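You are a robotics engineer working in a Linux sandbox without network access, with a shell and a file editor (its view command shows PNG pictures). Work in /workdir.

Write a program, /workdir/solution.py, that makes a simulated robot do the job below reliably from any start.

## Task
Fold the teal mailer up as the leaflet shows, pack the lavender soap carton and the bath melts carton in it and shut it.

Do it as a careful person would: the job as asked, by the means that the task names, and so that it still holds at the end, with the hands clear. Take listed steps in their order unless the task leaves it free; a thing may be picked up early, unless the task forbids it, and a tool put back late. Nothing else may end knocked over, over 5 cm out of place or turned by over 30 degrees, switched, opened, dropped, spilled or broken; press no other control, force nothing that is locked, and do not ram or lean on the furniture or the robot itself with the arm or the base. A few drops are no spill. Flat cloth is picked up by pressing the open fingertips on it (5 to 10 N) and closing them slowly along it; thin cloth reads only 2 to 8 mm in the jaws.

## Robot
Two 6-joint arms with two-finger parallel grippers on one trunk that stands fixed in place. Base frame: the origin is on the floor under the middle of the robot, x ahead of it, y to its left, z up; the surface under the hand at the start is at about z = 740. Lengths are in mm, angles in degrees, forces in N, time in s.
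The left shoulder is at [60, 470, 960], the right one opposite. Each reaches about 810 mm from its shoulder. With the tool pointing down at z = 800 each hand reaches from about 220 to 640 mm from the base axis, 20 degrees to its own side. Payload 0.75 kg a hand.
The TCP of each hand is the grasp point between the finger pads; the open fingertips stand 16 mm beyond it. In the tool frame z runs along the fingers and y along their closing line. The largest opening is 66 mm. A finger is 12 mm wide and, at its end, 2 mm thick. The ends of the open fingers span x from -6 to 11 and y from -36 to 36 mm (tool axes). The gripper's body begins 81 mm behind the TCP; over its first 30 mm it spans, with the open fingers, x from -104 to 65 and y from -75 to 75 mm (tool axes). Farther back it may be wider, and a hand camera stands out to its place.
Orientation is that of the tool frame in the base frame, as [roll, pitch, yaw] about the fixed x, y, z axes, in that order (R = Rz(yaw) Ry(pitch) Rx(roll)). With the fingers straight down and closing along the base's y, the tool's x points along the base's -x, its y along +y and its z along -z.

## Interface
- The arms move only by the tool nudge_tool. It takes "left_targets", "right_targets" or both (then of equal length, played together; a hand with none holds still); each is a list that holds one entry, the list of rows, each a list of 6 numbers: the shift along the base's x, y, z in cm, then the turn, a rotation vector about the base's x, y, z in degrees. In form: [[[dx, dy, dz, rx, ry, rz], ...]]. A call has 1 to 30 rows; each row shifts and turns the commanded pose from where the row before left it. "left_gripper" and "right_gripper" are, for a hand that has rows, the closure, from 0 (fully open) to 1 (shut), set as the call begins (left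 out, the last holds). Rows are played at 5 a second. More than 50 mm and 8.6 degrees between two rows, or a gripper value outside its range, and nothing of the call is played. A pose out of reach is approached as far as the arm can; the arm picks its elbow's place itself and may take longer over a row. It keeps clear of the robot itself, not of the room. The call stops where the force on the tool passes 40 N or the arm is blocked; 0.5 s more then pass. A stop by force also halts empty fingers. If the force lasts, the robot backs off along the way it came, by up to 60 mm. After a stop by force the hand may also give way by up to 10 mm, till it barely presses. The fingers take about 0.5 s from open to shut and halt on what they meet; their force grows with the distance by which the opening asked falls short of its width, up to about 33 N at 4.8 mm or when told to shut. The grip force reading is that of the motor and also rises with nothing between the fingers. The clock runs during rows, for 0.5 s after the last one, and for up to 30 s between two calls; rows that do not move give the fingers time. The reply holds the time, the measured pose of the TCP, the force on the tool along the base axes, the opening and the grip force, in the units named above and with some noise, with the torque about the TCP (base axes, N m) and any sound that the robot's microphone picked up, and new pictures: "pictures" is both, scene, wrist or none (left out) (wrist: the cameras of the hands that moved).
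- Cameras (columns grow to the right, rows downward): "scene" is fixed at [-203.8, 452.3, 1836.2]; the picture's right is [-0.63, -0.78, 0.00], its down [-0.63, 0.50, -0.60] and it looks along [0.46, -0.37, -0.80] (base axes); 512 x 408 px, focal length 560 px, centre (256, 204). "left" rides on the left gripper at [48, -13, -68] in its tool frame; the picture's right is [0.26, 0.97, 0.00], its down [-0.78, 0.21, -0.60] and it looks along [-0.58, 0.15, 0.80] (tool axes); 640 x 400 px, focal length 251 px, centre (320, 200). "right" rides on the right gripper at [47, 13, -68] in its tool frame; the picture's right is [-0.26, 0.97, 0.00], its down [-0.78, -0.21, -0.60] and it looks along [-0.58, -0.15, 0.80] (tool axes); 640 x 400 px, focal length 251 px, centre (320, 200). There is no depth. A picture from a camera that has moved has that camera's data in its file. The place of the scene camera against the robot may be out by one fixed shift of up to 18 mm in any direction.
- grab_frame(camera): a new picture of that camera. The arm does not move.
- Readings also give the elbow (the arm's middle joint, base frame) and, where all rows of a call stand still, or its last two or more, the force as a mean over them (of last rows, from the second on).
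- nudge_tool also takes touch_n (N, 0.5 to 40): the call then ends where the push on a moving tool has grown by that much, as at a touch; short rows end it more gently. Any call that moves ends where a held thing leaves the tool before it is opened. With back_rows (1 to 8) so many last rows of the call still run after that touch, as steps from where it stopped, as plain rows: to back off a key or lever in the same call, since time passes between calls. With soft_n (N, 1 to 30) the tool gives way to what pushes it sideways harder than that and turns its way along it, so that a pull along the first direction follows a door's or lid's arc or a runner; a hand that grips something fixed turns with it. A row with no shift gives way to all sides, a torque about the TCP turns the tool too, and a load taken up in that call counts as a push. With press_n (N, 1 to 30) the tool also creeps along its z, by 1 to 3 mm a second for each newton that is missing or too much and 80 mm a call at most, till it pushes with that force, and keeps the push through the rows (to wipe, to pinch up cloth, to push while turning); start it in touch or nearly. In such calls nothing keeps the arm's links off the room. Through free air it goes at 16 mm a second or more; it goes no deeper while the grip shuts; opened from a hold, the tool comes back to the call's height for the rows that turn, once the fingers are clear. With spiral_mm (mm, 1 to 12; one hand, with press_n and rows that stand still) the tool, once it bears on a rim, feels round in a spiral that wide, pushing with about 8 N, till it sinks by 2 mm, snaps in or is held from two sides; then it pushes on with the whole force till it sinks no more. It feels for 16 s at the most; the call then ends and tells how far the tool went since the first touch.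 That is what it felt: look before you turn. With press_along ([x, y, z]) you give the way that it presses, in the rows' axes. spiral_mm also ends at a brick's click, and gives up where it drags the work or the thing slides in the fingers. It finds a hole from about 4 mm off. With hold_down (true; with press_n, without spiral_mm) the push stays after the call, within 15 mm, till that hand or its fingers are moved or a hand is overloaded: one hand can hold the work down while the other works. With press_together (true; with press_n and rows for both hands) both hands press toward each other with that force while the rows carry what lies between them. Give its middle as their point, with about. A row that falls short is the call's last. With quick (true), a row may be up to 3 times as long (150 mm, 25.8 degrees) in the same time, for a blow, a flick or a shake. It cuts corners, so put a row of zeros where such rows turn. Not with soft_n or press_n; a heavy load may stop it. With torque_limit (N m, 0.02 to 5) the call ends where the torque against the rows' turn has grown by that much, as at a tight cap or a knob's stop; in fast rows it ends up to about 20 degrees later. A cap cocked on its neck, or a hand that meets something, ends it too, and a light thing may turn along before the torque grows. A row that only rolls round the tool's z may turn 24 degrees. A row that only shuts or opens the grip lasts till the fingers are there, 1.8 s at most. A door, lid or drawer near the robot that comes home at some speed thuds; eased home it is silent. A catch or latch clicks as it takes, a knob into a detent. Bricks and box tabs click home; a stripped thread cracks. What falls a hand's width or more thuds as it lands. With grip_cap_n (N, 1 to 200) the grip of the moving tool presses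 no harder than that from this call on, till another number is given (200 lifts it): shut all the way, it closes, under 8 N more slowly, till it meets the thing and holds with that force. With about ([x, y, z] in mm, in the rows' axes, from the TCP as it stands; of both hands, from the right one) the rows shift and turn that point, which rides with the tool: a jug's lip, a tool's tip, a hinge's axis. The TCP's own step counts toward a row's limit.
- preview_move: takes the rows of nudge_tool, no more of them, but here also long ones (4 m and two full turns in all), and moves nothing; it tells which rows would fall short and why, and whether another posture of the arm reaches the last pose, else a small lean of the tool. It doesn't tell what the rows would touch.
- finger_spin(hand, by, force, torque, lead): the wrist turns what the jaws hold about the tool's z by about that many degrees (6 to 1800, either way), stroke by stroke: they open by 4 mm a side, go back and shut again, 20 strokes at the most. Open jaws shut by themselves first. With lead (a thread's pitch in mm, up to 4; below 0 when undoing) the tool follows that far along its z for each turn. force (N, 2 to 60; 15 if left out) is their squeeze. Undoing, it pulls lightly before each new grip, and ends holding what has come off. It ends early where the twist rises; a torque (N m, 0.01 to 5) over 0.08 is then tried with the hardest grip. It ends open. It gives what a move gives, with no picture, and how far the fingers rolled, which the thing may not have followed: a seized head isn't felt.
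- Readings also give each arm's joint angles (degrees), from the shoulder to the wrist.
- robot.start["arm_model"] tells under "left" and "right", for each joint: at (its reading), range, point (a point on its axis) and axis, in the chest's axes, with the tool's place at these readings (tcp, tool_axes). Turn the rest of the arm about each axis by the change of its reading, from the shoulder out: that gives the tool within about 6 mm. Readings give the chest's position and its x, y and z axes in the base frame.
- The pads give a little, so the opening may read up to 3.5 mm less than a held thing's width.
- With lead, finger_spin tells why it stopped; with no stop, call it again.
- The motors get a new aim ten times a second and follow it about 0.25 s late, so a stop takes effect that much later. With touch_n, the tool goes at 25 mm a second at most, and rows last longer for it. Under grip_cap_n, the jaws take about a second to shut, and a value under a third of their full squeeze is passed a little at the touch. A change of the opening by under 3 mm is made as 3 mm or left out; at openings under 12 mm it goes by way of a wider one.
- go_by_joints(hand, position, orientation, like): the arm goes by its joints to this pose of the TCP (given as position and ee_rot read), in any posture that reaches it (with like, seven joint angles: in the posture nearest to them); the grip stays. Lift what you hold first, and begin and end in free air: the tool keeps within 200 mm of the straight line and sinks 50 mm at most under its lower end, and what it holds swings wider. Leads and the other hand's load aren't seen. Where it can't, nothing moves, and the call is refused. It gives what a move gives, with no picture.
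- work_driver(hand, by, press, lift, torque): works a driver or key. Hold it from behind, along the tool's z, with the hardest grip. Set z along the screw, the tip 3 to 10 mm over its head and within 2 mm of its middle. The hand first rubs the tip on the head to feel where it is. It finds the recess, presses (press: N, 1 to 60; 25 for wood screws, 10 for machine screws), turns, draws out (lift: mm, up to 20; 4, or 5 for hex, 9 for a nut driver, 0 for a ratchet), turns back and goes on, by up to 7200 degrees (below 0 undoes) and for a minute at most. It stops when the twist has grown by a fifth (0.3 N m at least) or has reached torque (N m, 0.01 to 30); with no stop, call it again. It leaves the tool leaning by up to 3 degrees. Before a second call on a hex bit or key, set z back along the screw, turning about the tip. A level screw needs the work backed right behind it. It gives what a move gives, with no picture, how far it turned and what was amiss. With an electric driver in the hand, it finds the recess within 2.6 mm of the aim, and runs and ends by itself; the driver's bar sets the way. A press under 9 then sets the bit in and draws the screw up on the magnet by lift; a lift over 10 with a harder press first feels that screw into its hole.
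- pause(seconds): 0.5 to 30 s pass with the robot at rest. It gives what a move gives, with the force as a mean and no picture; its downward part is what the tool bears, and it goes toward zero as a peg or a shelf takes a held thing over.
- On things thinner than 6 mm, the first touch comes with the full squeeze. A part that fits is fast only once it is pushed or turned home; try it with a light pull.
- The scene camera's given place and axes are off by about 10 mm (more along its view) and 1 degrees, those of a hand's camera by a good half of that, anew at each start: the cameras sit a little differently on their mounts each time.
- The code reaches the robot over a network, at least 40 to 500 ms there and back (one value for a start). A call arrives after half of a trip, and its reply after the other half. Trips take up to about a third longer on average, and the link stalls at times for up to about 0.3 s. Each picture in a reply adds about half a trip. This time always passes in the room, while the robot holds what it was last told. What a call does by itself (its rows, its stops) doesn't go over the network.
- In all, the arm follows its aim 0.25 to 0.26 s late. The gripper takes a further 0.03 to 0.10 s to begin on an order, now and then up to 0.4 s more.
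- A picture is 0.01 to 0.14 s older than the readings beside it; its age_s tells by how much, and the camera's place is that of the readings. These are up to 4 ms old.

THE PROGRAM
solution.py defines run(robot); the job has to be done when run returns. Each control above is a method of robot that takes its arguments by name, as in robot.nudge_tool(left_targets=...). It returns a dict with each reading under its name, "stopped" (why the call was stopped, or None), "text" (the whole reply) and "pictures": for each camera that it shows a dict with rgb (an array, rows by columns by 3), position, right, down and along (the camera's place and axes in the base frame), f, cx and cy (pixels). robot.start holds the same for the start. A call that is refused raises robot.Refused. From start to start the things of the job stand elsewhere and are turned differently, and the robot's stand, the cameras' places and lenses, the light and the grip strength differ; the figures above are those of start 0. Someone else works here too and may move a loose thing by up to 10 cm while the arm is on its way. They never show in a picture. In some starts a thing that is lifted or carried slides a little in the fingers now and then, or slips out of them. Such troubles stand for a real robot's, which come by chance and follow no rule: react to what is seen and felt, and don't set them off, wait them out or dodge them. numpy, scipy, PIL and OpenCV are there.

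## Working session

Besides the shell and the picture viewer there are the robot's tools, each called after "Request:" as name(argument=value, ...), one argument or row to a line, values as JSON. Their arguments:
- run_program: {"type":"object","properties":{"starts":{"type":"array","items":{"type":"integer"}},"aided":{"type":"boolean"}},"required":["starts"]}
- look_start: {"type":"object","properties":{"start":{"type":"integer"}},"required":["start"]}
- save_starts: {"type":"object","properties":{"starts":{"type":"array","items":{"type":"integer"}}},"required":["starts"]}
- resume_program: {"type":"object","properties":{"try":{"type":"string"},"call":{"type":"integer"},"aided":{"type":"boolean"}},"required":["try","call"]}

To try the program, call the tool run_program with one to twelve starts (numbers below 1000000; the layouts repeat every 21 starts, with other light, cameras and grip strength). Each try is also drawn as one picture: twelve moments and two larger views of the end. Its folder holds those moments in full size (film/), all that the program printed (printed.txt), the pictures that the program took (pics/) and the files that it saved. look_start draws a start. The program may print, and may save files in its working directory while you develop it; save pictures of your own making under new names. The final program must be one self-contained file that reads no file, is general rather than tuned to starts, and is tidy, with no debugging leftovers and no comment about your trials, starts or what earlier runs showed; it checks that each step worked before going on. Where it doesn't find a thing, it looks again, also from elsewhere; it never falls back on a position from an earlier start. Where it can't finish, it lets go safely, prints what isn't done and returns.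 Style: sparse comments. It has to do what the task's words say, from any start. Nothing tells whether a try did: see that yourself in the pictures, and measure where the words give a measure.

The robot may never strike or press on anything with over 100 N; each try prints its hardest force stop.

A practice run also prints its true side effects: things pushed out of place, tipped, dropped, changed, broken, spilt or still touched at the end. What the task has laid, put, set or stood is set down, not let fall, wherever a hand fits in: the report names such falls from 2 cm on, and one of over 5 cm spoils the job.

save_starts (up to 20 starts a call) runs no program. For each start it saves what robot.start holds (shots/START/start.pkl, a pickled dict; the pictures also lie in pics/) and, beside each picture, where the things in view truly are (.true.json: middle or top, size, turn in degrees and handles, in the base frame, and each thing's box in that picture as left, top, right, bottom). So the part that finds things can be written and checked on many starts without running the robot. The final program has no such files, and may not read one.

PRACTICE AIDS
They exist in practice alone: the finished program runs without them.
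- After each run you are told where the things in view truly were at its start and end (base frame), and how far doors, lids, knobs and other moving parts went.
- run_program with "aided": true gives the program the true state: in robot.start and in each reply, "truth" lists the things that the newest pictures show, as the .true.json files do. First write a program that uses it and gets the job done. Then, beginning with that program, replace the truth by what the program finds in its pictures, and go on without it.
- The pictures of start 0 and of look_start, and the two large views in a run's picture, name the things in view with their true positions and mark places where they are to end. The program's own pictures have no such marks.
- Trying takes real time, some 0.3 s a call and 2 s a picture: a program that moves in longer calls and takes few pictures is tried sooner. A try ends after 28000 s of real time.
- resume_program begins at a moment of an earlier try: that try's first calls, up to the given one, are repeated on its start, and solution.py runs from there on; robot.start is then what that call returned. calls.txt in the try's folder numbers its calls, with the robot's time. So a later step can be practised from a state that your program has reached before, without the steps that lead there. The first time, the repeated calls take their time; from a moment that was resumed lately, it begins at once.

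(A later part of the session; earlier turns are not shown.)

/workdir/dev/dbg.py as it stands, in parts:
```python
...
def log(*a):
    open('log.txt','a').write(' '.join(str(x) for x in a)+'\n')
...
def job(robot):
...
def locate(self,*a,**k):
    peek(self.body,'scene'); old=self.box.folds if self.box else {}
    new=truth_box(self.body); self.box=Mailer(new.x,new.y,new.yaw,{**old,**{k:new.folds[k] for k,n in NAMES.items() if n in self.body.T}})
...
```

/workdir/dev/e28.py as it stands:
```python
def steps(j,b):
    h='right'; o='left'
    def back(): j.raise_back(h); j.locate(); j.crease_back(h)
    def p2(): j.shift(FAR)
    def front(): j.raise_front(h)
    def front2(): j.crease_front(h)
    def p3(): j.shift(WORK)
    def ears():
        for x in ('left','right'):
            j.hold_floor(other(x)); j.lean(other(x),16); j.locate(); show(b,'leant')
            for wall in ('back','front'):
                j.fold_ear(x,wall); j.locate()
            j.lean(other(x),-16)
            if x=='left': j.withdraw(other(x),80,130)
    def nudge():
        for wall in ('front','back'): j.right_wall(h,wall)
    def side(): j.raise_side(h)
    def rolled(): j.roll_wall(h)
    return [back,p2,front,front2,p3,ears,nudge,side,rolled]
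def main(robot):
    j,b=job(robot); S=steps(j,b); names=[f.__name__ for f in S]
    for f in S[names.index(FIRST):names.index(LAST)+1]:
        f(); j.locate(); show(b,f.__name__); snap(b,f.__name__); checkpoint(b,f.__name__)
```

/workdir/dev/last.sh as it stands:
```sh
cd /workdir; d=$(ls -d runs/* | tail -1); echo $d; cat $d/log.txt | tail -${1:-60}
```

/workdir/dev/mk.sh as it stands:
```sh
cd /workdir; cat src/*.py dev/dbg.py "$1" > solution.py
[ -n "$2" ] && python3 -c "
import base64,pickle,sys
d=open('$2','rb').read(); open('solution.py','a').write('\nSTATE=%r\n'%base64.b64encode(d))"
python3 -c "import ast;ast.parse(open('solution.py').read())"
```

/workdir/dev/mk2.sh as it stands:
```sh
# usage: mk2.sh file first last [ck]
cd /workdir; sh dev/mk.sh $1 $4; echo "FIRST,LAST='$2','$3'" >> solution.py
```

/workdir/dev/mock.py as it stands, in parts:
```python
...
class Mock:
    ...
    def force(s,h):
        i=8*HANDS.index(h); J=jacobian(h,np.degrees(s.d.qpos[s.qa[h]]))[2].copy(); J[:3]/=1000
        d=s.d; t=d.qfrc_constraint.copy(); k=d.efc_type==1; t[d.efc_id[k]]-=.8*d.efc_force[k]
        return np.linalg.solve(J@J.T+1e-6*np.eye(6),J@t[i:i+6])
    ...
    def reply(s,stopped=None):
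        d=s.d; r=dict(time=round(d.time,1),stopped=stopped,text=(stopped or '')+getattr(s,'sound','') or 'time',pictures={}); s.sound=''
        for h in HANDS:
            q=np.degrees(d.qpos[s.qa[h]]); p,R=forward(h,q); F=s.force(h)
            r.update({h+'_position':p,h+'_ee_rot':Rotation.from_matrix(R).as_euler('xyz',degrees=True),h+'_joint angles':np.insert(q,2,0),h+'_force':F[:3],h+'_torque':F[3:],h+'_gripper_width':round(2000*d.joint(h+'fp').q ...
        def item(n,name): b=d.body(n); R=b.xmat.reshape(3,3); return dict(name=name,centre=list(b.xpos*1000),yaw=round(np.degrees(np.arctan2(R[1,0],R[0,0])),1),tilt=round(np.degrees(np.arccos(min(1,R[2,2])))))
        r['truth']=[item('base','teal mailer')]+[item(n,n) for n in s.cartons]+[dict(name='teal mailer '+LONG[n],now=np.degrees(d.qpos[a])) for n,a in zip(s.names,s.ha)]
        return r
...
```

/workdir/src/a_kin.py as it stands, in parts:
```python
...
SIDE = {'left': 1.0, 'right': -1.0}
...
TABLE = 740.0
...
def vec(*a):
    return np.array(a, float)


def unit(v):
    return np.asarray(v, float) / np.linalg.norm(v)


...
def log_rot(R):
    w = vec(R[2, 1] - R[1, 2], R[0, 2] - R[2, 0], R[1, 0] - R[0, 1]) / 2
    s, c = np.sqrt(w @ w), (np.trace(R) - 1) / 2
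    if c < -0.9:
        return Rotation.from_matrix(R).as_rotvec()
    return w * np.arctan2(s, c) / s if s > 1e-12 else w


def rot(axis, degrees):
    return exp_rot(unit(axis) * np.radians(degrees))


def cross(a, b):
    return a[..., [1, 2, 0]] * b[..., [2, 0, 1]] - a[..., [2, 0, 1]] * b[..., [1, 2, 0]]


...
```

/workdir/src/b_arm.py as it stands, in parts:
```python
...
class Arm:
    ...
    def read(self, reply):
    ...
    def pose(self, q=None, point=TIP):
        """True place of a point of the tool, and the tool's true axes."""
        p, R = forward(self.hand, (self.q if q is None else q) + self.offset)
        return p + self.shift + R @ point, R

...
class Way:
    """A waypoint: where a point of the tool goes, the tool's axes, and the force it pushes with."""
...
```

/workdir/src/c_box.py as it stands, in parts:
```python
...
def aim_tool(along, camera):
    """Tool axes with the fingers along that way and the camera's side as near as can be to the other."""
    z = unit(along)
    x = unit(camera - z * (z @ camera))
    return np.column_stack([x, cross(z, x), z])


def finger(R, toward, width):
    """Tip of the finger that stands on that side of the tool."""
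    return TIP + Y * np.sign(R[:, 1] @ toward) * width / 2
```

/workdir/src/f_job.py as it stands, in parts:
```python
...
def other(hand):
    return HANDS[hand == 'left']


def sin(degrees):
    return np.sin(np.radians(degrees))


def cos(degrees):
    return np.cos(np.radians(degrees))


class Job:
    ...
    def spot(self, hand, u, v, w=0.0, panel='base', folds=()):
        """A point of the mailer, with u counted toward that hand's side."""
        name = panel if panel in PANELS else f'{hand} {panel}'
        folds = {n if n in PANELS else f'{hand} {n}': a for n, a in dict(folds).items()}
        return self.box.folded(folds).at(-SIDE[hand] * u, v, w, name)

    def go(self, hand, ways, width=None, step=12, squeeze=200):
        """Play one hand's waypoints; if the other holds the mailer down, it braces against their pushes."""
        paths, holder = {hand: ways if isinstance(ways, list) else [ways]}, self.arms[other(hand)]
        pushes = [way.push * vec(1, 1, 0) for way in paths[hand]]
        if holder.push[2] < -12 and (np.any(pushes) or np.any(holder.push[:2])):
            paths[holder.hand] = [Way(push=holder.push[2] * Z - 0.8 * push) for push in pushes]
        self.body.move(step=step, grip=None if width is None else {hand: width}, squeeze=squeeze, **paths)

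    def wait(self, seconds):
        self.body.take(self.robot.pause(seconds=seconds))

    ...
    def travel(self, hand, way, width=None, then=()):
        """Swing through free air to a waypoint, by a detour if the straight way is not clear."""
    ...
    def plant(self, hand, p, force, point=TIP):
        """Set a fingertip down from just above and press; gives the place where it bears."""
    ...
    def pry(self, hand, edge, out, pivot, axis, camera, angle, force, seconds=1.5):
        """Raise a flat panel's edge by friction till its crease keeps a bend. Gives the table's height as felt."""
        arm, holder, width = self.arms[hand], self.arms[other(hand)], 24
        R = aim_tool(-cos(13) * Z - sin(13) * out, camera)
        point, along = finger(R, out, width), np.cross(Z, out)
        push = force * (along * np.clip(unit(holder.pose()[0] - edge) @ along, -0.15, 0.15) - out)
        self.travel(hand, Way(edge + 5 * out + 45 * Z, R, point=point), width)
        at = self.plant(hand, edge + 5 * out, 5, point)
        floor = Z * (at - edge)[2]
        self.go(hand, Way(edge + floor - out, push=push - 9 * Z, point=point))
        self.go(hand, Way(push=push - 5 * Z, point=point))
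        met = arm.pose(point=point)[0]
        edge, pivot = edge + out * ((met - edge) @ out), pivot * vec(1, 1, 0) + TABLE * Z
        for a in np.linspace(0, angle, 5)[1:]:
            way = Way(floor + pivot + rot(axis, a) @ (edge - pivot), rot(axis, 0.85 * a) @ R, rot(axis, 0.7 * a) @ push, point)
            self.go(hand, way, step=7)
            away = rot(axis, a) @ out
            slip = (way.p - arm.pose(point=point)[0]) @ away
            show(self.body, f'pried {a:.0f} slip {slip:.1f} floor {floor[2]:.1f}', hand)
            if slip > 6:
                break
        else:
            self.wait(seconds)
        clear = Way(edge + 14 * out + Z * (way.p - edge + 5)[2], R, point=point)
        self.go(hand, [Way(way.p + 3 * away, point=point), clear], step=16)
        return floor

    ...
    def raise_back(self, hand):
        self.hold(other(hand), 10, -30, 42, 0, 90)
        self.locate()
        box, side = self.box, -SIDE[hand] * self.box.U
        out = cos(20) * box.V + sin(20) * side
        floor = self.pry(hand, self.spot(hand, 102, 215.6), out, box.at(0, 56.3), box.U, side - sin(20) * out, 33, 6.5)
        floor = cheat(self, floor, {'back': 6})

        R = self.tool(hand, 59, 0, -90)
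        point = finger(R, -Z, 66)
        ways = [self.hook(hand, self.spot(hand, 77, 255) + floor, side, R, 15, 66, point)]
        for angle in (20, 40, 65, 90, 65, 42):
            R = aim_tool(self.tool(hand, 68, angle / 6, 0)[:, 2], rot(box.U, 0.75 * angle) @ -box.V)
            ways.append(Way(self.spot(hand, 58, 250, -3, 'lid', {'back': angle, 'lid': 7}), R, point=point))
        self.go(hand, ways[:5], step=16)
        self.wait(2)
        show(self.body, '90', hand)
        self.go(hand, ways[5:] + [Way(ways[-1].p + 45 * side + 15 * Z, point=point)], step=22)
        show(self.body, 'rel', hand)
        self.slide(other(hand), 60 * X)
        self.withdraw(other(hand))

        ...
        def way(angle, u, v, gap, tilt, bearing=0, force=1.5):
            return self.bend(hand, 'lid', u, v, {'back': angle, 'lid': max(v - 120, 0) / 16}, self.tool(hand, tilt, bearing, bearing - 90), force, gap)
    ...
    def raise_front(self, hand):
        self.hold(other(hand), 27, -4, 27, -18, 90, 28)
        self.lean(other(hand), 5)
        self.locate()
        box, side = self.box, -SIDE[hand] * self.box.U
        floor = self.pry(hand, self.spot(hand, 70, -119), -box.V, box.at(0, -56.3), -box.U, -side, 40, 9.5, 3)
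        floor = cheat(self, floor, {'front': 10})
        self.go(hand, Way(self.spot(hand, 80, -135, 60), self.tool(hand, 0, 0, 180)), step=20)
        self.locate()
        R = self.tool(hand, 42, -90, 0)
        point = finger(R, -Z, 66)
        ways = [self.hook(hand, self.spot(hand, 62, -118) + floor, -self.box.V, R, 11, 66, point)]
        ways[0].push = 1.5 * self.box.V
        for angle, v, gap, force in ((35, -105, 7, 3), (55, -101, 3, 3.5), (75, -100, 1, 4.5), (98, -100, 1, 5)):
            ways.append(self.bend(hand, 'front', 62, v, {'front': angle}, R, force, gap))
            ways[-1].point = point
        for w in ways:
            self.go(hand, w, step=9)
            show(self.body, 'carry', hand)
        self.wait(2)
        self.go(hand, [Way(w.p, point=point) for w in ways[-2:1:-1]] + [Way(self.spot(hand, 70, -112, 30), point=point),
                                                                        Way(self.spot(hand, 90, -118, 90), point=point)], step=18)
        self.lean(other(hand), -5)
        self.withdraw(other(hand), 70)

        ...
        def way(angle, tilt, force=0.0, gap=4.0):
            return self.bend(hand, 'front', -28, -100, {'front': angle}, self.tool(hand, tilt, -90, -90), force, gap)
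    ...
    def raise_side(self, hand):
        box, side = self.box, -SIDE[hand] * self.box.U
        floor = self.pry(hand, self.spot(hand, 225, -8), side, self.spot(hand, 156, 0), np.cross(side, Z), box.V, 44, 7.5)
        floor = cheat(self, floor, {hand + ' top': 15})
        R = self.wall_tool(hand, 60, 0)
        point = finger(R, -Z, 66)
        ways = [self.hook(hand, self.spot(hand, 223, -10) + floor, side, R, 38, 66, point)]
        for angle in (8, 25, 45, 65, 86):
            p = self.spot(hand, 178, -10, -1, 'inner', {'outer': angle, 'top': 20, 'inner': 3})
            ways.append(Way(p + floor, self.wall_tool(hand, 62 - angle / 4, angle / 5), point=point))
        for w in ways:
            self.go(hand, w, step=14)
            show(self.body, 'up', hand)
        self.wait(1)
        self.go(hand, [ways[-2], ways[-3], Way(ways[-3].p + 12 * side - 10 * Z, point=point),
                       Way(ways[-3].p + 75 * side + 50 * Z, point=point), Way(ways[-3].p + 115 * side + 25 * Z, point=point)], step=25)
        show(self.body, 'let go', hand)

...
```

```bash
cd /workdir && sh dev/last.sh 60
```

```text
runs/040_start15
   ! 0 taken
#125 241s pried 10 slip -0.4 floor 0.7 r:e-1,3,-1 F-11,-4,0 | 436,-37 -85.0  BW=79 FW=8 LBE=-8 
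#126 242s pried 20 slip 20.2 floor 0.7 r:e23,-6,3 F-2,-3,2 | 436,-37 -85.0  RBE=-8 
#132 254s low r:e-1,0,0 F0,1,2 | 436,-37 -85.0   
#133 255s carry r:e3,-1,1 F-2,-2,2 | 436,-37 -85.0   
#134 256s carry r:e4,0,4 F0,-1,-2 | 436,-37 -85.0   
#135 258s carry r:e6,-1,4 F-1,0,-3 | 436,-37 -85.0   
#136 259s carry r:e9,-4,4 F-1,0,-2 | 436,-37 -85.0   
#137 260s carry r:e9,-6,3 F-2,-2,1 | 436,-37 -85.0   
#142 269s front  | 436,-37 -85.0  BW=79 LBE=-8 
CHECKPOINT front 142 268.9
   ! 152 stops so far: 1, the hardest at 42 N / stopped in row 14 (right hand): the force on the tool passed its limit at 42 N (the readings are from after the stop); the commanded pose is now the measured one
EXC Failed('stopped in row 14 (right hand): the force on the tool passed its limit at 42 N (the readings are from after the stop); the commanded pose is now the measured one') main:887 front2:870 crease_front:634 travel:448 move:781 move:275
```

```bash
cd /workdir && cat > dev/e31.py <<'E'
def pry2(self,hand,edge,out,pivot,axis,camera,force,tilt=13,follow=.85):
    arm, holder, width = self.arms[hand], self.arms[other(hand)], 24
    R = aim_tool(-cos(tilt) * Z - sin(tilt) * out, camera)
    point, along = finger(R, out, width), np.cross(Z, out)
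    d = (along * np.clip(unit(holder.pose()[0] - edge) @ along, -0.15, 0.15) - out); push=force*d
    self.travel(hand, Way(edge + 5 * out + 25 * Z, R, point=point), width)
    at = self.plant(hand, edge + 5 * out, 5, point)
    floor = Z * (at - edge)[2]; e0=edge+floor
    def sh(t):
        p=(arm.pose(point=point)[0]-e0)@np.array([out,along,Z]).T; fw=self.body.T.get('front wall',{}).get('now')
        log('  ',t,p,'creep',round(p[2]-62.7*sin(fw),2),'F',arm.force@np.array([out,along,Z]).T,'FW',fw,self.body.T.get('teal mailer',{}).get('centre'),self.body.reply['time'])
        return p
    self.go(hand, [Way(edge + floor - out, push=push - 9 * Z, point=point)]); sh('met')
    self.go(hand, Way(push=push - 5 * Z, point=point)); sh('pre')
    met = arm.pose(point=point)[0]
    edge, pivot = edge + out * ((met - edge) @ out), pivot * vec(1, 1, 0) + TABLE * Z
    a=9.5
    self.go(hand, Way(floor + pivot + rot(axis, a) @ (edge - pivot), rot(axis, follow * a) @ R, rot(axis, 0.7 * a) @ push, point), step=7); p0=sh(a)
    self.wait(4); sh('wait')
    for f in np.arange(force-2,1,-2):
        self.go(hand, Way(push=rot(axis,.7*a)@d*f,point=point)); p=sh(f)
        if self.body.T['front wall']['now']<2: break
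    self.go(hand, Way(edge+12*out+22*Z, R, point=point), step=16)
def main(robot):
    j,b=job(robot); hand='right'; self=j
    for u,f,k in ((70,14,{}),(70,14,dict(tilt=4)),(70,14,dict(tilt=-3,follow=1))):
        log(u,k); self.locate(); box, side = self.box, -SIDE[hand] * self.box.U
        pry2(self,hand, self.spot(hand, u, -119), -box.V, box.at(0, -56.3), -box.U, -side, f, **k)
E
sh dev/mk.sh dev/e31.py runs/039_start15/held.ck
```

```text
(no output)
```

Request:
resume_program(
  try="039_start15",
  call=117,
  aided=true,
)

```text
start 15: the program ran to its end; ended at 282 s after 37 calls; force stops 0; side effects: gift box is still touched; picture: runs/041_start15/film.png
truly, at the start (base frame, mm): teal mailer middle [348.0, 19.0, 741.0], turned -96.0 degrees; lavender soap carton middle [535.0, 204.0, 749.0], turned 55.0 degrees; teal mailer inside top [352.0, 19.0, 743.0], turned -96.0 degrees; bath melts carton middle [442.0, -269.0, 749.0], turned -25.0 degrees; teal mailer right inner wall middle [327.0, -174.0, 741.0], turned to 0.0 degrees (shut 90.0, open 0.0); teal mailer right wall top middle [330.0, -140.0, 741.0], turned to 0.0 degrees (shut 90.0, open 0.0); teal mailer right outer wall middle [334.0, -105.0, 741.0], turned to -0.0 degrees (shut 90.0, open 0.0); teal mailer right front ear middle [249.0, -86.0, 741.0], turned to -0.0 degrees (shut 90.0, open 0.0); teal mailer right back ear middle [422.0, -105.0, 741.0], turned to 0.0 degrees (shut 90.0, open 0.0); teal mailer front wall middle [261.0, 29.0, 741.0], turned to 0.0 degrees (shut 90.0, open 0.0); teal mailer right lid wing middle [510.0, -105.0, 741.0], turned to 0.0 degrees (shut 90.0, open 0.0); teal mailer back wall middle [436.0, 9.0, 741.0], turned to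 -0.0 degrees (shut 90.0, open 0.0); teal mailer lid middle [521.0, 0.0, 741.0], turned to -0.0 degrees (shut 90.0, open 0.0); teal mailer left front ear middle [275.0, 143.0, 741.0], turned to -0.0 degrees (shut 90.0, open 0.0); teal mailer left outer wall middle [362.0, 143.0, 741.0], turned to -0.0 degrees (shut 90.0, open 0.0)
truly, at the end (base frame, mm): teal mailer middle [439.0, -37.0, 741.0], turned -80.0 degrees; lavender soap carton middle [304.0, 429.0, 749.0], turned 90.0 degrees; bath melts carton middle [299.0, -430.0, 749.0], turned -90.0 degrees; teal mailer right front ear middle [373.0, -165.0, 742.0], turned to 0.0 degrees (shut 90.0, open 0.0); teal mailer front wall middle [352.0, -51.0, 742.0], turned to 0.0 degrees (shut 90.0, open 0.0); teal mailer back wall middle [500.0, -26.0, 773.0], turned to 78.8 degrees (shut 90.0, open 0.0); teal mailer left outer wall middle [418.0, 87.0, 742.0], turned to 0.1 degrees (shut 90.0, open 0.0); teal mailer right outer wall middle [460.0, -160.0, 742.0], turned to 0.2 degrees (shut 90.0, open 0.0); teal mailer left front ear middle [334.0, 62.0, 742.0], turned to 1.1 degrees (shut 90.0, open 0.0); teal mailer left back ear middle [484.0, 88.0, 770.0], turned to -8.1 degrees (shut 90.0, open 0.0); teal mailer left wall top middle [412.0, 121.0, 742.0], turned to -0.0 degrees (shut 90.0, open 0.0); teal mailer right wall top middle [466.0, -194.0, 742.0], turned to -0.0 degrees (shut 90.0, open 0.0); teal mailer lid middle [517.0, -23.0, 857.0], turned to 0.3 degrees (shut 90.0, open 0.0); teal mailer left lid wing middle [499.0, 80.0, 858.0], turned to -0.0 degrees (shut 90.0, open 0.0); teal mailer right inner wall middle [471.0, -228.0, 742.0], turned to 0.0 degrees (shut 90.0, open 0.0); teal mailer right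 back ear middle [523.0, -139.0, 770.0], turned to -8.1 degrees (shut 90.0, open 0.0)
truly, parts that move: teal mailer right inner wall turns from 90 (shut) to 0 (open) degrees: 0 at the start, 0 to 0 on the way, 0 at the end; teal mailer right wall top turns from 90 (shut) to 0 (open) degrees: 0 at the start, 0 to 0 on the way, -0 at the end; teal mailer right outer wall turns from 90 (shut) to 0 (open) degrees: -0 at the start, -0 to 0.2 on the way, 0.2 at the end; teal mailer right front ear turns from 90 (shut) to 0 (open) degrees: -0 at the start, -0 to -0 on the way, 0 at the end; teal mailer right back ear turns from 90 (shut) to 0 (open) degrees: 0 at the start, -8.1 to 0 on the way, -8.1 at the end; teal mailer front wall turns from 90 (shut) to 0 (open) degrees: 0 at the start, 0 to 0.9 on the way, 0 at the end; teal mailer right lid wing turns from 90 (shut) to 0 (open) degrees: 0 at the start, 0 to 0 on the way, 0 at the end; teal mailer back wall turns from 90 (shut) to 0 (open) degrees: -0 at the start, -0 to 79 on the way, 78.8 at the end
```

```bash
cd /workdir && sh dev/last.sh 60
```

```text
runs/041_start15
   ! 0 taken
70 {}
   met [-0.8  0.5  0.5] creep 0.5 F [17.5  7.6 11.2] FW -0.0 [437.0, -38.0, 741.0] 240.5
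   pre [-1.1  0.4  0.5] creep 0.55 F [16.5  5.8  3.2] FW -0.0 [437.0, -38.0, 741.0] 241.5
   9.5 [-32.7   8.3  16.5] creep 15.51 F [1.1 2.5 0.5] FW 0.9 [439.0, -36.0, 741.0] 242.5
   wait [-32.9   7.2  16.7] creep 15.72 F [1.9 1.9 0.6] FW 0.9 [438.0, -36.0, 741.0] 247.1
   12 [-28.5   6.3  16.7] creep 15.74 F [0.2 0.7 1.2] FW 0.9 [438.0, -36.0, 741.0] 248.0
70 {'tilt': 4}
   met [-1.8 -0.5  0.1] creep 0.09 F [17.3  5.3 11.5] FW -0.0 [438.0, -37.0, 741.0] 256.3
   pre [-2.3 -0.7  0.1] creep 0.09 F [15.8  2.7  5.3] FW 0.0 [438.0, -36.0, 741.0] 257.4
   9.5 [-34.4  11.5  14.4] creep 13.97 F [2.4 2.4 0.4] FW 0.4 [440.0, -36.0, 741.0] 258.4
   wait [-34.5  11.   14.8] creep 14.37 F [2.4 1.9 0.8] FW 0.4 [440.0, -36.0, 741.0] 263.0
   12 [-30.9   9.1  14.5] creep 14.09 F [ 0.3 -0.  -0.6] FW 0.4 [440.0, -36.0, 741.0] 263.9
70 {'tilt': -3, 'follow': 1}
   met [-26.4   9.3   1. ] creep 0.95 F [2.9 1.8 1.3] FW 0.0 [439.0, -36.0, 741.0] 272.1
   pre [-29.8   7.9   1.9] creep 1.89 F [ 0.5  0.9 -0.5] FW 0.0 [439.0, -36.0, 741.0] 273.1
   9.5 [-57.7   9.2  10.6] creep 10.57 F [3.6 0.8 1.2] FW 0.0 [439.0, -36.0, 741.0] 274.7
   wait [-58.2   8.9  11. ] creep 10.96 F [3.2 1.6 0.9] FW 0.0 [439.0, -37.0, 741.0] 279.3
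   12 [-55.8   9.8   9.9] creep 9.86 F [1.6 0.5 1.3] FW 0.0 [439.0, -37.0, 741.0] 280.1
```

```bash
cd /workdir && sed -i 's/for u,f,k in .*/for u,f,k in ((70,8,{}),(70,6,{}),(70,7,dict(tilt=6)),(70,7,dict(tilt=17,follow=.5))):/; s/np.arange(force-2,1,-2)/np.arange(force-1.5,0,-1.5)/' dev/e31.py && sh dev/mk.sh dev/e31.py runs/039_start15/held.ck
```

```text
(no output)
```

Request:
resume_program(
  try="039_start15",
  call=117,
  aided=true,
)

```text
start 15: the program ran to its end; ended at 298 s after 54 calls; force stops 0; side effects: gift box is still touched; picture: runs/042_start15/film.png
truly, at the start (base frame, mm): teal mailer middle [348.0, 19.0, 741.0], turned -96.0 degrees; lavender soap carton middle [535.0, 204.0, 749.0], turned 55.0 degrees; teal mailer inside top [352.0, 19.0, 743.0], turned -96.0 degrees; bath melts carton middle [442.0, -269.0, 749.0], turned -25.0 degrees; teal mailer right inner wall middle [327.0, -174.0, 741.0], turned to 0.0 degrees (shut 90.0, open 0.0); teal mailer right wall top middle [330.0, -140.0, 741.0], turned to 0.0 degrees (shut 90.0, open 0.0); teal mailer right outer wall middle [334.0, -105.0, 741.0], turned to -0.0 degrees (shut 90.0, open 0.0); teal mailer right front ear middle [249.0, -86.0, 741.0], turned to -0.0 degrees (shut 90.0, open 0.0); teal mailer right back ear middle [422.0, -105.0, 741.0], turned to 0.0 degrees (shut 90.0, open 0.0); teal mailer front wall middle [261.0, 29.0, 741.0], turned to 0.0 degrees (shut 90.0, open 0.0); teal mailer right lid wing middle [510.0, -105.0, 741.0], turned to 0.0 degrees (shut 90.0, open 0.0); teal mailer back wall middle [436.0, 9.0, 741.0], turned to -0.0 degrees (shut 90.0, open 0.0); teal mailer lid middle [521.0, 0.0, 741.0], turned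 to -0.0 degrees (shut 90.0, open 0.0); teal mailer left front ear middle [275.0, 143.0, 741.0], turned to -0.0 degrees (shut 90.0, open 0.0); teal mailer left outer wall middle [362.0, 143.0, 741.0], turned to -0.0 degrees (shut 90.0, open 0.0)
truly, at the end (base frame, mm): teal mailer middle [438.0, -37.0, 741.0], turned -84.0 degrees; lavender soap carton middle [304.0, 429.0, 749.0], turned 90.0 degrees; teal mailer inside top [442.0, -37.0, 743.0], turned -84.0 degrees; bath melts carton middle [299.0, -430.0, 749.0], turned -90.0 degrees; teal mailer right front ear middle [363.0, -161.0, 742.0], turned to 0.0 degrees (shut 90.0, open 0.0); teal mailer back wall middle [500.0, -31.0, 773.0], turned to 78.9 degrees (shut 90.0, open 0.0); teal mailer front wall middle [350.0, -46.0, 742.0], turned to 0.2 degrees (shut 90.0, open 0.0); teal mailer left outer wall middle [425.0, 87.0, 742.0], turned to 0.1 degrees (shut 90.0, open 0.0); teal mailer left back ear middle [491.0, 83.0, 770.0], turned to -8.1 degrees (shut 90.0, open 0.0); teal mailer left front ear middle [340.0, 68.0, 742.0], turned to 1.2 degrees (shut 90.0, open 0.0); teal mailer left wall top middle [421.0, 122.0, 742.0], turned to -0.0 degrees (shut 90.0, open 0.0); teal mailer lid middle [516.0, -29.0, 857.0], turned to 0.3 degrees (shut 90.0, open 0.0); teal mailer right outer wall middle [450.0, -162.0, 742.0], turned to 0.1 degrees (shut 90.0, open 0.0); teal mailer left lid wing middle [506.0, 75.0, 858.0], turned to -0.0 degrees (shut 90.0, open 0.0); teal mailer right wall top middle [454.0, -196.0, 742.0], turned to -0.0 degrees (shut 90.0, open 0.0); teal mailer left inner wall middle [418.0, 156.0, 742.0], turned to 0.0 degrees (shut 90.0, open 0.0)
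truly, parts that move: teal mailer right inner wall turns from 90 (shut) to 0 (open) degrees: 0 at the start, 0 to 0 on the way, 0 at the end; teal mailer right wall top turns from 90 (shut) to 0 (open) degrees: 0 at the start, 0 to 0 on the way, -0 at the end; teal mailer right outer wall turns from 90 (shut) to 0 (open) degrees: -0 at the start, -0 to 0.1 on the way, 0.1 at the end; teal mailer right front ear turns from 90 (shut) to 0 (open) degrees: -0 at the start, -0 to -0 on the way, 0 at the end; teal mailer right back ear turns from 90 (shut) to 0 (open) degrees: 0 at the start, -8.1 to 0 on the way, -8.1 at the end; teal mailer front wall turns from 90 (shut) to 0 (open) degrees: 0 at the start, 0 to 8.5 on the way, 0.2 at the end; teal mailer right lid wing turns from 90 (shut) to 0 (open) degrees: 0 at the start, 0 to 0 on the way, 0 at the end; teal mailer back wall turns from 90 (shut) to 0 (open) degrees: -0 at the start, -0 to 78.9 on the way, 78.9 at the end
```

```bash
cd /workdir && sh dev/last.sh 60
```

```text
runs/042_start15
   ! 0 taken
70 {}
   met [ 2.3 -1.4  0.1] creep 0.14 F [14.3  7.  14. ] FW 0.0 [437.0, -38.0, 741.0] 238.8
   pre [-0.4 -2.1  0.2] creep 0.24 F [10.2  5.4  5. ] FW 0.0 [437.0, -38.0, 741.0] 239.9
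   9.5 [-0.8 -2.4  8.4] creep 0.36 F [ 9.9  3.2 -0.2] FW 7.4 [437.0, -38.0, 741.0] 240.9
   wait [-1.1 -2.3  8.9] creep 0.45 F [10.8  3.4  0. ] FW 7.7 [437.0, -38.0, 741.0] 245.6
   6.5 [-0.9 -2.   8.7] creep 0.42 F [9.8 3.  0.5] FW 7.6 [437.0, -38.0, 741.0] 246.4
   5.0 [-0.4 -1.9  8.8] creep 0.36 F [7.1 1.6 0. ] FW 7.7 [437.0, -38.0, 741.0] 247.3
   3.5 [-0.5 -2.   8.6] creep 0.32 F [ 4.3  1.7 -0.1] FW 7.6 [437.0, -38.0, 741.0] 248.1
   2.0 [-0.  -1.4  8.7] creep 8.11 F [0.6 1.2 0.3] FW 0.5 [437.0, -38.0, 741.0] 248.9
70 {}
   met [ 2.  -1.9  0.2] creep -0.32 F [12.1  5.  13.8] FW 0.5 [437.0, -38.0, 741.0] 256.5
   pre [-0.9 -1.9  0.6] creep 0.12 F [7.7 0.6 1.2] FW 0.4 [437.0, -38.0, 741.0] 257.5
   9.5 [-0.9 -2.1  9.1] creep -0.06 F [ 7.8  1.4 -0.4] FW 8.4 [437.0, -38.0, 741.0] 258.7
   wait [-1.3 -1.9  9.3] creep 0.04 F [ 8.5  1.6 -0.3] FW 8.5 [437.0, -38.0, 741.0] 263.3
   4.5 [-1.  -1.8  9.3] creep 0.0 F [ 6.   0.4 -0.8] FW 8.5 [437.0, -38.0, 741.0] 264.1
   3.0 [-1.  -1.8  9.3] creep 0.11 F [ 2.9  0.1 -0.1] FW 8.4 [437.0, -38.0, 741.0] 265.0
   1.5 [-1.6 -0.9  9.1] creep 8.9 F [1.3 1.7 0. ] FW 0.2 [437.0, -38.0, 741.0] 265.8
70 {'tilt': 6}
   met [-0.1 -0.2  0.2] creep 0.21 F [10.4  4.4 12.2] FW -0.0 [437.0, -38.0, 741.0] 272.0
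   pre [-1.  -0.2  0.2] creep 0.18 F [8.5 3.4 4.3] FW -0.0 [437.0, -38.0, 741.0] 273.1
   9.5 [-1.5 -0.4  8.7] creep 0.39 F [ 9.7  3.4 -0.3] FW 7.6 [437.0, -38.0, 741.0] 274.1
   wait [-1.7 -0.3  8.8] creep 0.51 F [10.2  3.2 -0.2] FW 7.6 [437.0, -38.0, 741.0] 278.7
   5.5 [-1.7 -0.5  8.8] creep 0.52 F [ 7.   1.1 -0.4] FW 7.6 [437.0, -38.0, 741.0] 279.5
   4.0 [-1.4 -0.2  8.8] creep 0.43 F [6.2 1.  0.2] FW 7.7 [437.0, -38.0, 741.0] 280.3
   2.5 [-1.4 -0.1  9.4] creep 8.91 F [2.2 1.1 0.3] FW 0.4 [437.0, -38.0, 741.0] 281.1
70 {'tilt': 17, 'follow': 0.5}
   met [ 5.  -0.4  0.4] creep -0.03 F [16.4  8.1 17.7] FW 0.4 [437.0, -38.0, 741.0] 289.1
   pre [-2.4 -1.   1.8] creep 1.63 F [8.7 1.7 1.9] FW 0.2 [438.0, -37.0, 741.0] 290.1
   9.5 [-17.4   1.7  13.1] creep 12.88 F [ 0.8  0.6 -2.3] FW 0.2 [438.0, -37.0, 741.0] 291.2
   wait [-17.9   0.8  14.2] creep 13.99 F [ 0.2 -0.1 -2. ] FW 0.2 [438.0, -37.0, 741.0] 295.8
   5.5 [-15.9   1.6  14.2] creep 14.0 F [ 0.3 -0.2 -2.4] FW 0.2 [438.0, -37.0, 741.0] 296.6
```

```bash
cd /workdir && python3 - <<'E'
s=open('src/f_job.py').read()
s=s.replace("R = aim_tool(-cos(13) * Z - sin(13) * out, camera)","R = aim_tool(-cos(10) * Z - sin(10) * out, camera)")
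s=s.replace("push=push - 9 * Z, point=point","push=push - 4 * Z, point=point").replace("Way(push=push - 5 * Z, point=point))\n        met","Way(push=push - 2 * Z, point=point))\n        met")
s=s.replace("-side, 40, 9.5, 3)","-side, 40, 5.5, 3)").replace("33, 6.5)","33, 5)").replace("44, 7.5)","44, 5)")
open('src/f_job.py','w').write(s)
E
sh dev/mk2.sh dev/e28.py front front2 runs/038_start15/p2.ck
```

```text
(no output)
```

Request:
resume_program(
  try="038_start15",
  call=106,
  aided=true,
)

```text
start 15: the program ran to its end; ended at 292 s after 47 calls; force stops 1, the hardest at 44 N; side effects: gift box is still touched; gift box front is still touched; picture: runs/043_start15/film.png
truly, at the start (base frame, mm): teal mailer middle [348.0, 19.0, 741.0], turned -96.0 degrees; lavender soap carton middle [535.0, 204.0, 749.0], turned 55.0 degrees; teal mailer inside top [352.0, 19.0, 743.0], turned -96.0 degrees; bath melts carton middle [442.0, -269.0, 749.0], turned -25.0 degrees; teal mailer right inner wall middle [327.0, -174.0, 741.0], turned to 0.0 degrees (shut 90.0, open 0.0); teal mailer right wall top middle [330.0, -140.0, 741.0], turned to 0.0 degrees (shut 90.0, open 0.0); teal mailer right outer wall middle [334.0, -105.0, 741.0], turned to -0.0 degrees (shut 90.0, open 0.0); teal mailer right front ear middle [249.0, -86.0, 741.0], turned to -0.0 degrees (shut 90.0, open 0.0); teal mailer right back ear middle [422.0, -105.0, 741.0], turned to 0.0 degrees (shut 90.0, open 0.0); teal mailer front wall middle [261.0, 29.0, 741.0], turned to 0.0 degrees (shut 90.0, open 0.0); teal mailer right lid wing middle [510.0, -105.0, 741.0], turned to 0.0 degrees (shut 90.0, open 0.0); teal mailer back wall middle [436.0, 9.0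, 741.0], turned to -0.0 degrees (shut 90.0, open 0.0); teal mailer lid middle [521.0, 0.0, 741.0], turned to -0.0 degrees (shut 90.0, open 0.0); teal mailer left front ear middle [275.0, 143.0, 741.0], turned to -0.0 degrees (shut 90.0, open 0.0); teal mailer left outer wall middle [362.0, 143.0, 741.0], turned to -0.0 degrees (shut 90.0, open 0.0)
truly, at the end (base frame, mm): teal mailer middle [436.0, -35.0, 742.0], turned -85.0 degrees; lavender soap carton middle [304.0, 429.0, 749.0], turned 90.0 degrees; teal mailer inside top [440.0, -35.0, 743.0], turned -85.0 degrees; bath melts carton middle [299.0, -430.0, 749.0], turned -90.0 degrees; teal mailer front wall middle [349.0, -42.0, 741.0], turned to -0.0 degrees (shut 90.0, open 0.0); teal mailer left outer wall middle [427.0, 89.0, 742.0], turned to 0.0 degrees (shut 90.0, open 0.0); teal mailer left back ear middle [493.0, 84.0, 770.0], turned to -8.1 degrees (shut 90.0, open 0.0); teal mailer left wall top middle [424.0, 124.0, 742.0], turned to -0.0 degrees (shut 90.0, open 0.0); teal mailer left front ear middle [341.0, 72.0, 742.0], turned to 1.2 degrees (shut 90.0, open 0.0); teal mailer back wall middle [499.0, -30.0, 773.0], turned to 78.9 degrees (shut 90.0, open 0.0); teal mailer left inner wall middle [421.0, 158.0, 742.0], turned to 0.0 degrees (shut 90.0, open 0.0); teal mailer left lid wing middle [507.0, 76.0, 858.0], turned to -0.0 degrees (shut 90.0, open 0.0); teal mailer lid middle [515.0, -29.0, 857.0], turned to 0.3 degrees (shut 90.0, open 0.0); teal mailer right front ear middle [359.0, -157.0, 742.0], turned to 0.0 degrees (shut 90.0, open 0.0); teal mailer right outer wall middle [446.0, -160.0, 742.0], turned to 0.0 degrees (shut 90.0, open 0.0); teal mailer right back ear middle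 [511.0, -144.0, 770.0], turned to -8.1 degrees (shut 90.0, open 0.0)
truly, parts that move: teal mailer right inner wall turns from 90 (shut) to 0 (open) degrees: 0 at the start, 0 to 0 on the way, 0 at the end; teal mailer right wall top turns from 90 (shut) to 0 (open) degrees: 0 at the start, 0 to 0 on the way, -0 at the end; teal mailer right outer wall turns from 90 (shut) to 0 (open) degrees: -0 at the start, -0 to 0.1 on the way, 0 at the end; teal mailer right front ear turns from 90 (shut) to 0 (open) degrees: -0 at the start, -0 to -0 on the way, 0 at the end; teal mailer right back ear turns from 90 (shut) to 0 (open) degrees: 0 at the start, -8.1 to 0 on the way, -8.1 at the end; teal mailer front wall turns from 90 (shut) to 0 (open) degrees: 0 at the start, 0 to 8.6 on the way, -0 at the end; teal mailer right lid wing turns from 90 (shut) to 0 (open) degrees: 0 at the start, 0 to 0.6 on the way, 0.6 at the end; teal mailer back wall turns from 90 (shut) to 0 (open) degrees: -0 at the start, -0 to 79 on the way, 78.9 at the end
```

```bash
cd /workdir && sh dev/last.sh 60
```

```text
runs/043_start15
   ! 0 taken
#124 238s pried 10 slip -0.7 floor 0.6 r:e-1,0,-1 F-6,-3,-1 | 436,-38 -85.0  BW=79 FW=9 LBE=-8 
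#125 239s pried 20 slip 11.1 floor 0.6 r:e13,-2,2 F-1,-2,1 | 436,-38 -85.0   
#132 252s low r:e1,0,0 F-1,-2,2 | 436,-38 -85.0   
#133 253s carry r:e-10,0,0 F-13,-12,12 | 436,-38 -85.0   
#134 254s carry r:e4,0,4 F0,0,-2 | 436,-38 -85.0   
#135 256s carry r:e6,-2,4 F-1,0,-3 | 436,-38 -85.0  RBE=-8 
#136 256s carry r:e9,-4,4 F-1,0,-2 | 436,-38 -85.0   
#137 258s carry r:e9,-6,2 F-2,-2,1 | 436,-38 -85.0   
#142 267s front  | 436,-37 -85.0  BW=79 LBE=-8 
CHECKPOINT front 142 266.8
   ! 153 stops so far: 1, the hardest at 44 N / stopped in row 14 (right hand): the force on the tool passed its limit at 44 N (the readings are from after the stop); the commanded pose is now the measured one
EXC Failed('stopped in row 14 (right hand): the force on the tool passed its limit at 44 N (the readings are from after the stop); the commanded pose is now the measured one') main:887 front2:870 crease_front:634 travel:448 move:781 move:275
```

```bash
cd /workdir && python3 - <<'E'
s=open('dev/e31.py').read()
a=s.index("    a=9.5"); b=s.index("    self.go(hand, Way(edge+12*out")
s=s[:a]+'''    for a in (8,10,12,14,16,18,21,24,28,33,40):
        self.go(hand, Way(floor + pivot + rot(axis, a) @ (edge - pivot), rot(axis, follow * a) @ R, rot(axis, 0.7 * a) @ push, point), step=7); p0=sh(a)
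        log('       q',arm.q,arm.q-arm.aim,arm.width, 'rot err',np.degrees(log_rot(arm.pose()[1]@arm.pose(arm.aim)[1].T))@np.array([out,along,Z]).T)
        if self.body.T['front wall']['now']<a/3: break
'''+s[b:]
s=s.replace("push - 9 * Z","push - 4 * Z").replace("push - 5 * Z","push - 2 * Z").replace("edge+12*out+22*Z","edge+12*out+45*Z")
import re
s=re.sub(r"for u,f,k in .*","for u,f,k in ((70,7,dict(tilt=10)),):",s)
open('dev/e32.py','w').write(s)
E
sh dev/mk.sh dev/e32.py runs/039_start15/held.ck
```

```text
(no output)
```

Request:
resume_program(
  try="039_start15",
  call=117,
  aided=true,
)

```text
start 15: the program ran to its end; ended at 247 s after 17 calls; force stops 0; side effects: gift box is still touched; picture: runs/044_start15/film.png
truly, at the start (base frame, mm): teal mailer middle [348.0, 19.0, 741.0], turned -96.0 degrees; lavender soap carton middle [535.0, 204.0, 749.0], turned 55.0 degrees; teal mailer inside top [352.0, 19.0, 743.0], turned -96.0 degrees; bath melts carton middle [442.0, -269.0, 749.0], turned -25.0 degrees; teal mailer right inner wall middle [327.0, -174.0, 741.0], turned to 0.0 degrees (shut 90.0, open 0.0); teal mailer right wall top middle [330.0, -140.0, 741.0], turned to 0.0 degrees (shut 90.0, open 0.0); teal mailer right outer wall middle [334.0, -105.0, 741.0], turned to -0.0 degrees (shut 90.0, open 0.0); teal mailer right front ear middle [249.0, -86.0, 741.0], turned to -0.0 degrees (shut 90.0, open 0.0); teal mailer right back ear middle [422.0, -105.0, 741.0], turned to 0.0 degrees (shut 90.0, open 0.0); teal mailer front wall middle [261.0, 29.0, 741.0], turned to 0.0 degrees (shut 90.0, open 0.0); teal mailer right lid wing middle [510.0, -105.0, 741.0], turned to 0.0 degrees (shut 90.0,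 open 0.0); teal mailer back wall middle [436.0, 9.0, 741.0], turned to -0.0 degrees (shut 90.0, open 0.0); teal mailer lid middle [521.0, 0.0, 741.0], turned to -0.0 degrees (shut 90.0, open 0.0); teal mailer left front ear middle [275.0, 143.0, 741.0], turned to -0.0 degrees (shut 90.0, open 0.0); teal mailer left outer wall middle [362.0, 143.0, 741.0], turned to -0.0 degrees (shut 90.0, open 0.0)
truly, at the end (base frame, mm): teal mailer middle [437.0, -38.0, 741.0], turned -85.0 degrees; lavender soap carton middle [304.0, 429.0, 749.0], turned 90.0 degrees; teal mailer inside top [441.0, -37.0, 743.0], turned -85.0 degrees; bath melts carton middle [299.0, -430.0, 749.0], turned -90.0 degrees; teal mailer back wall middle [499.0, -32.0, 773.0], turned to 78.9 degrees (shut 90.0, open 0.0); teal mailer right front ear middle [360.0, -160.0, 742.0], turned to 0.0 degrees (shut 90.0, open 0.0); teal mailer front wall middle [349.0, -45.0, 742.0], turned to 0.1 degrees (shut 90.0, open 0.0); teal mailer left outer wall middle [426.0, 87.0, 742.0], turned to 0.0 degrees (shut 90.0, open 0.0); teal mailer left back ear middle [492.0, 82.0, 770.0], turned to -8.1 degrees (shut 90.0, open 0.0); teal mailer left front ear middle [341.0, 69.0, 742.0], turned to 1.2 degrees (shut 90.0, open 0.0); teal mailer left wall top middle [423.0, 122.0, 742.0], turned to -0.0 degrees (shut 90.0, open 0.0); teal mailer lid middle [515.0, -31.0, 857.0], turned to 0.3 degrees (shut 90.0, open 0.0); teal mailer right outer wall middle [447.0, -162.0, 742.0], turned to 0.0 degrees (shut 90.0, open 0.0); teal mailer left lid wing middle [506.0, 74.0, 858.0], turned to -0.0 degrees (shut 90.0, open 0.0); teal mailer left inner wall middle [420.0, 156.0, 742.0], turned to 0.0 degrees (shut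 90.0, open 0.0); teal mailer right wall top middle [450.0, -197.0, 742.0], turned to -0.0 degrees (shut 90.0, open 0.0)
truly, parts that move: teal mailer right inner wall turns from 90 (shut) to 0 (open) degrees: 0 at the start, 0 to 0 on the way, 0 at the end; teal mailer right wall top turns from 90 (shut) to 0 (open) degrees: 0 at the start, 0 to 0 on the way, -0 at the end; teal mailer right outer wall turns from 90 (shut) to 0 (open) degrees: -0 at the start, -0 to -0 on the way, 0 at the end; teal mailer right front ear turns from 90 (shut) to 0 (open) degrees: -0 at the start, -0 to -0 on the way, 0 at the end; teal mailer right back ear turns from 90 (shut) to 0 (open) degrees: 0 at the start, -8.1 to 0 on the way, -8.1 at the end; teal mailer front wall turns from 90 (shut) to 0 (open) degrees: 0 at the start, 0 to 14.2 on the way, 0.1 at the end; teal mailer right lid wing turns from 90 (shut) to 0 (open) degrees: 0 at the start, 0 to 0 on the way, 0 at the end; teal mailer back wall turns from 90 (shut) to 0 (open) degrees: -0 at the start, -0 to 78.9 on the way, 78.9 at the end
```

```bash
cd /workdir && sh dev/last.sh 60
```

```text
runs/044_start15
   ! 0 taken
70 {'tilt': 10}
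   met [-0.1 -2.5  0.1] creep 0.1 F [10.6  4.1  6.8] FW 0.0 [437.0, -38.0, 741.0] 238.4
   pre [-0.3 -2.5  0.1] creep 0.1 F [9.1 2.9 4.1] FW 0.0 [437.0, -38.0, 741.0] 239.3
   8 [-0.1 -2.9  7.1] creep 0.11 F [10.1  2.5 -0.5] FW 6.4 [437.0, -38.0, 741.0] 240.3
       q [ 51.6  34.9  99.1  -0.7  43.9 137.8] [ 0.4  0.   0.4 -0.3 -1.2  0.4] 25.1 rot err [-0.5  0.6  0.2]
   10 [-0.5 -3.   9.1] creep 0.19 F [ 8.6  2.9 -0.4] FW 8.2 [437.0, -38.0, 741.0] 241.1
       q [ 51.   35.4  97.6   1.1  46.3 135.9] [ 0.4  0.2  0.1 -0.3 -0.8  0.5] 25.1 rot err [-0.3  0.5  0.1]
   12 [-0.6 -3.  10.8] creep 0.37 F [ 9.9  1.6 -0.9] FW 9.6 [437.0, -38.0, 741.0] 241.9
       q [ 50.4  35.9  96.2   2.8  48.4 134.3] [ 0.5  0.2  0.1 -0.3 -0.7  0.7] 25.1 rot err [-0.1  0.5  0.1]
   14 [-0.9 -2.8 12.4] creep 0.33 F [ 8.8  2.  -0.5] FW 11.1 [437.0, -38.0, 741.0] 242.7
       q [ 49.7  36.3  95.2   4.5  49.9 132.1] [ 0.4  0.1  0.4 -0.1 -1.3  0.2] 25.1 rot err [-0.4  0.6  0.3]
   16 [-1.  -3.  13.6] creep 0.22 F [ 9.7  2.8 -2.4] FW 12.3 [437.0, -38.0, 741.0] 243.6
       q [ 49.2  37.   93.5   6.   52.5 130.8] [ 0.5  0.4  0.2 -0.  -0.9  0.3] 25.1 rot err [-0.2  0.3  0.2]
   18 [-1.6 -3.1 15.9] creep 0.56 F [ 8.6  2.1 -1.3] FW 14.2 [437.0, -38.0, 741.0] 244.3
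       q [ 48.6  37.7  91.8   7.2  55.  129.8] [ 0.5  0.5 -0.1 -0.2 -0.5  0.6] 25.1 rot err [0.1 0.2 0. ]
   21 [-20.8   4.9  23.9] creep 23.83 F [2.5 2.1 1.5] FW 0.1 [437.0, -38.0, 741.0] 245.3
       q [ 45.6  38.   89.4   8.5  57.3 127.6] [-1.6 -0.2 -0.3 -0.7 -1.5  0.2] 23.9 rot err [-0.8  1.9 -1.4]
```

```bash
cd /workdir && python3 - <<'E'
s=open('dev/e32.py').read()
a=s.index("    for a in (8,"); b=s.index("    self.go(hand, Way(edge+12*out")
s=s[:a]+'''    def way(a,k=1,back=0): return Way(floor + pivot + rot(axis, a) @ (edge - pivot)+back*out, rot(axis, follow * a) @ R, k*rot(axis, 0.7 * a) @ push, point)
    self.go(hand,way(top),step=4); sh(top)
    for _ in range(2): self.wait(5); sh('wait')
    self.go(hand,way(4),step=3); sh(4)
    self.go(hand,way(4,0,3),step=3); sh('rel')
'''+s[b:]
s=s.replace("force,tilt=13,follow=.85","force,top,tilt=10,follow=.85").replace("edge+12*out+45*Z","edge+12*out+15*Z")
import re
s=re.sub(r"for u,f,k in .*","for u,f,k in ((70,7,dict(top=12)),(70,7,dict(top=15)),(70,7.5,dict(top=19))):",s)
open('dev/e33.py','w').write(s)
E
sh dev/mk.sh dev/e33.py runs/039_start15/held.ck
```

```text
(no output)
```

Request:
resume_program(
  try="039_start15",
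  call=117,
  aided=true,
)

```text
start 15: the program ran to its end; ended at 303 s after 43 calls; force stops 0; side effects: gift box is still touched; picture: runs/045_start15/film.png
truly, at the start (base frame, mm): teal mailer middle [348.0, 19.0, 741.0], turned -96.0 degrees; lavender soap carton middle [535.0, 204.0, 749.0], turned 55.0 degrees; teal mailer inside top [352.0, 19.0, 743.0], turned -96.0 degrees; bath melts carton middle [442.0, -269.0, 749.0], turned -25.0 degrees; teal mailer right inner wall middle [327.0, -174.0, 741.0], turned to 0.0 degrees (shut 90.0, open 0.0); teal mailer right wall top middle [330.0, -140.0, 741.0], turned to 0.0 degrees (shut 90.0, open 0.0); teal mailer right outer wall middle [334.0, -105.0, 741.0], turned to -0.0 degrees (shut 90.0, open 0.0); teal mailer right front ear middle [249.0, -86.0, 741.0], turned to -0.0 degrees (shut 90.0, open 0.0); teal mailer right back ear middle [422.0, -105.0, 741.0], turned to 0.0 degrees (shut 90.0, open 0.0); teal mailer front wall middle [261.0, 29.0, 741.0], turned to 0.0 degrees (shut 90.0, open 0.0); teal mailer right lid wing middle [510.0, -105.0, 741.0], turned to 0.0 degrees (shut 90.0, open 0.0); teal mailer back wall middle [436.0, 9.0, 741.0], turned to -0.0 degrees (shut 90.0, open 0.0); teal mailer lid middle [521.0, 0.0, 741.0], turned to -0.0 degrees (shut 90.0, open 0.0); teal mailer left front ear middle [275.0, 143.0, 741.0], turned to -0.0 degrees (shut 90.0, open 0.0); teal mailer left outer wall middle [362.0, 143.0, 741.0], turned to -0.0 degrees (shut 90.0, open 0.0)
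truly, at the end (base frame, mm): teal mailer middle [438.0, -38.0, 741.0], turned -84.0 degrees; lavender soap carton middle [304.0, 429.0, 749.0], turned 90.0 degrees; teal mailer inside top [442.0, -37.0, 743.0], turned -84.0 degrees; bath melts carton middle [299.0, -430.0, 749.0], turned -90.0 degrees; teal mailer right front ear middle [364.0, -161.0, 743.0], turned to 0.0 degrees (shut 90.0, open 0.0); teal mailer back wall middle [500.0, -31.0, 773.0], turned to 78.9 degrees (shut 90.0, open 0.0); teal mailer front wall middle [351.0, -47.0, 743.0], turned to 3.1 degrees (shut 90.0, open 0.0); teal mailer left outer wall middle [425.0, 87.0, 742.0], turned to 0.1 degrees (shut 90.0, open 0.0); teal mailer left back ear middle [491.0, 83.0, 770.0], turned to -8.1 degrees (shut 90.0, open 0.0); teal mailer left front ear middle [340.0, 68.0, 744.0], turned to 1.2 degrees (shut 90.0, open 0.0); teal mailer left wall top middle [421.0, 121.0, 742.0], turned to -0.0 degrees (shut 90.0, open 0.0); teal mailer lid middle [516.0, -30.0, 857.0], turned to 0.3 degrees (shut 90.0, open 0.0); teal mailer right outer wall middle [451.0, -162.0, 742.0], turned to 0.0 degrees (shut 90.0, open 0.0); teal mailer left lid wing middle [506.0, 75.0, 858.0], turned to -0.0 degrees (shut 90.0, open 0.0); teal mailer right wall top middle [454.0, -197.0, 742.0], turned to -0.0 degrees (shut 90.0, open 0.0); teal mailer left inner wall middle [418.0, 155.0, 742.0], turned to 0.0 degrees (shut 90.0, open 0.0)
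truly, parts that move: teal mailer right inner wall turns from 90 (shut) to 0 (open) degrees: 0 at the start, 0 to 0 on the way, 0 at the end; teal mailer right wall top turns from 90 (shut) to 0 (open) degrees: 0 at the start, 0 to 0 on the way, -0 at the end; teal mailer right outer wall turns from 90 (shut) to 0 (open) degrees: -0 at the start, -0 to -0 on the way, 0 at the end; teal mailer right front ear turns from 90 (shut) to 0 (open) degrees: -0 at the start, -0 to -0 on the way, 0 at the end; teal mailer right back ear turns from 90 (shut) to 0 (open) degrees: 0 at the start, -8.1 to 0 on the way, -8.1 at the end; teal mailer front wall turns from 90 (shut) to 0 (open) degrees: 0 at the start, 0 to 15.3 on the way, 3.1 at the end; teal mailer right lid wing turns from 90 (shut) to 0 (open) degrees: 0 at the start, 0 to 0 on the way, 0 at the end; teal mailer back wall turns from 90 (shut) to 0 (open) degrees: -0 at the start, -0 to 78.9 on the way, 78.9 at the end
```

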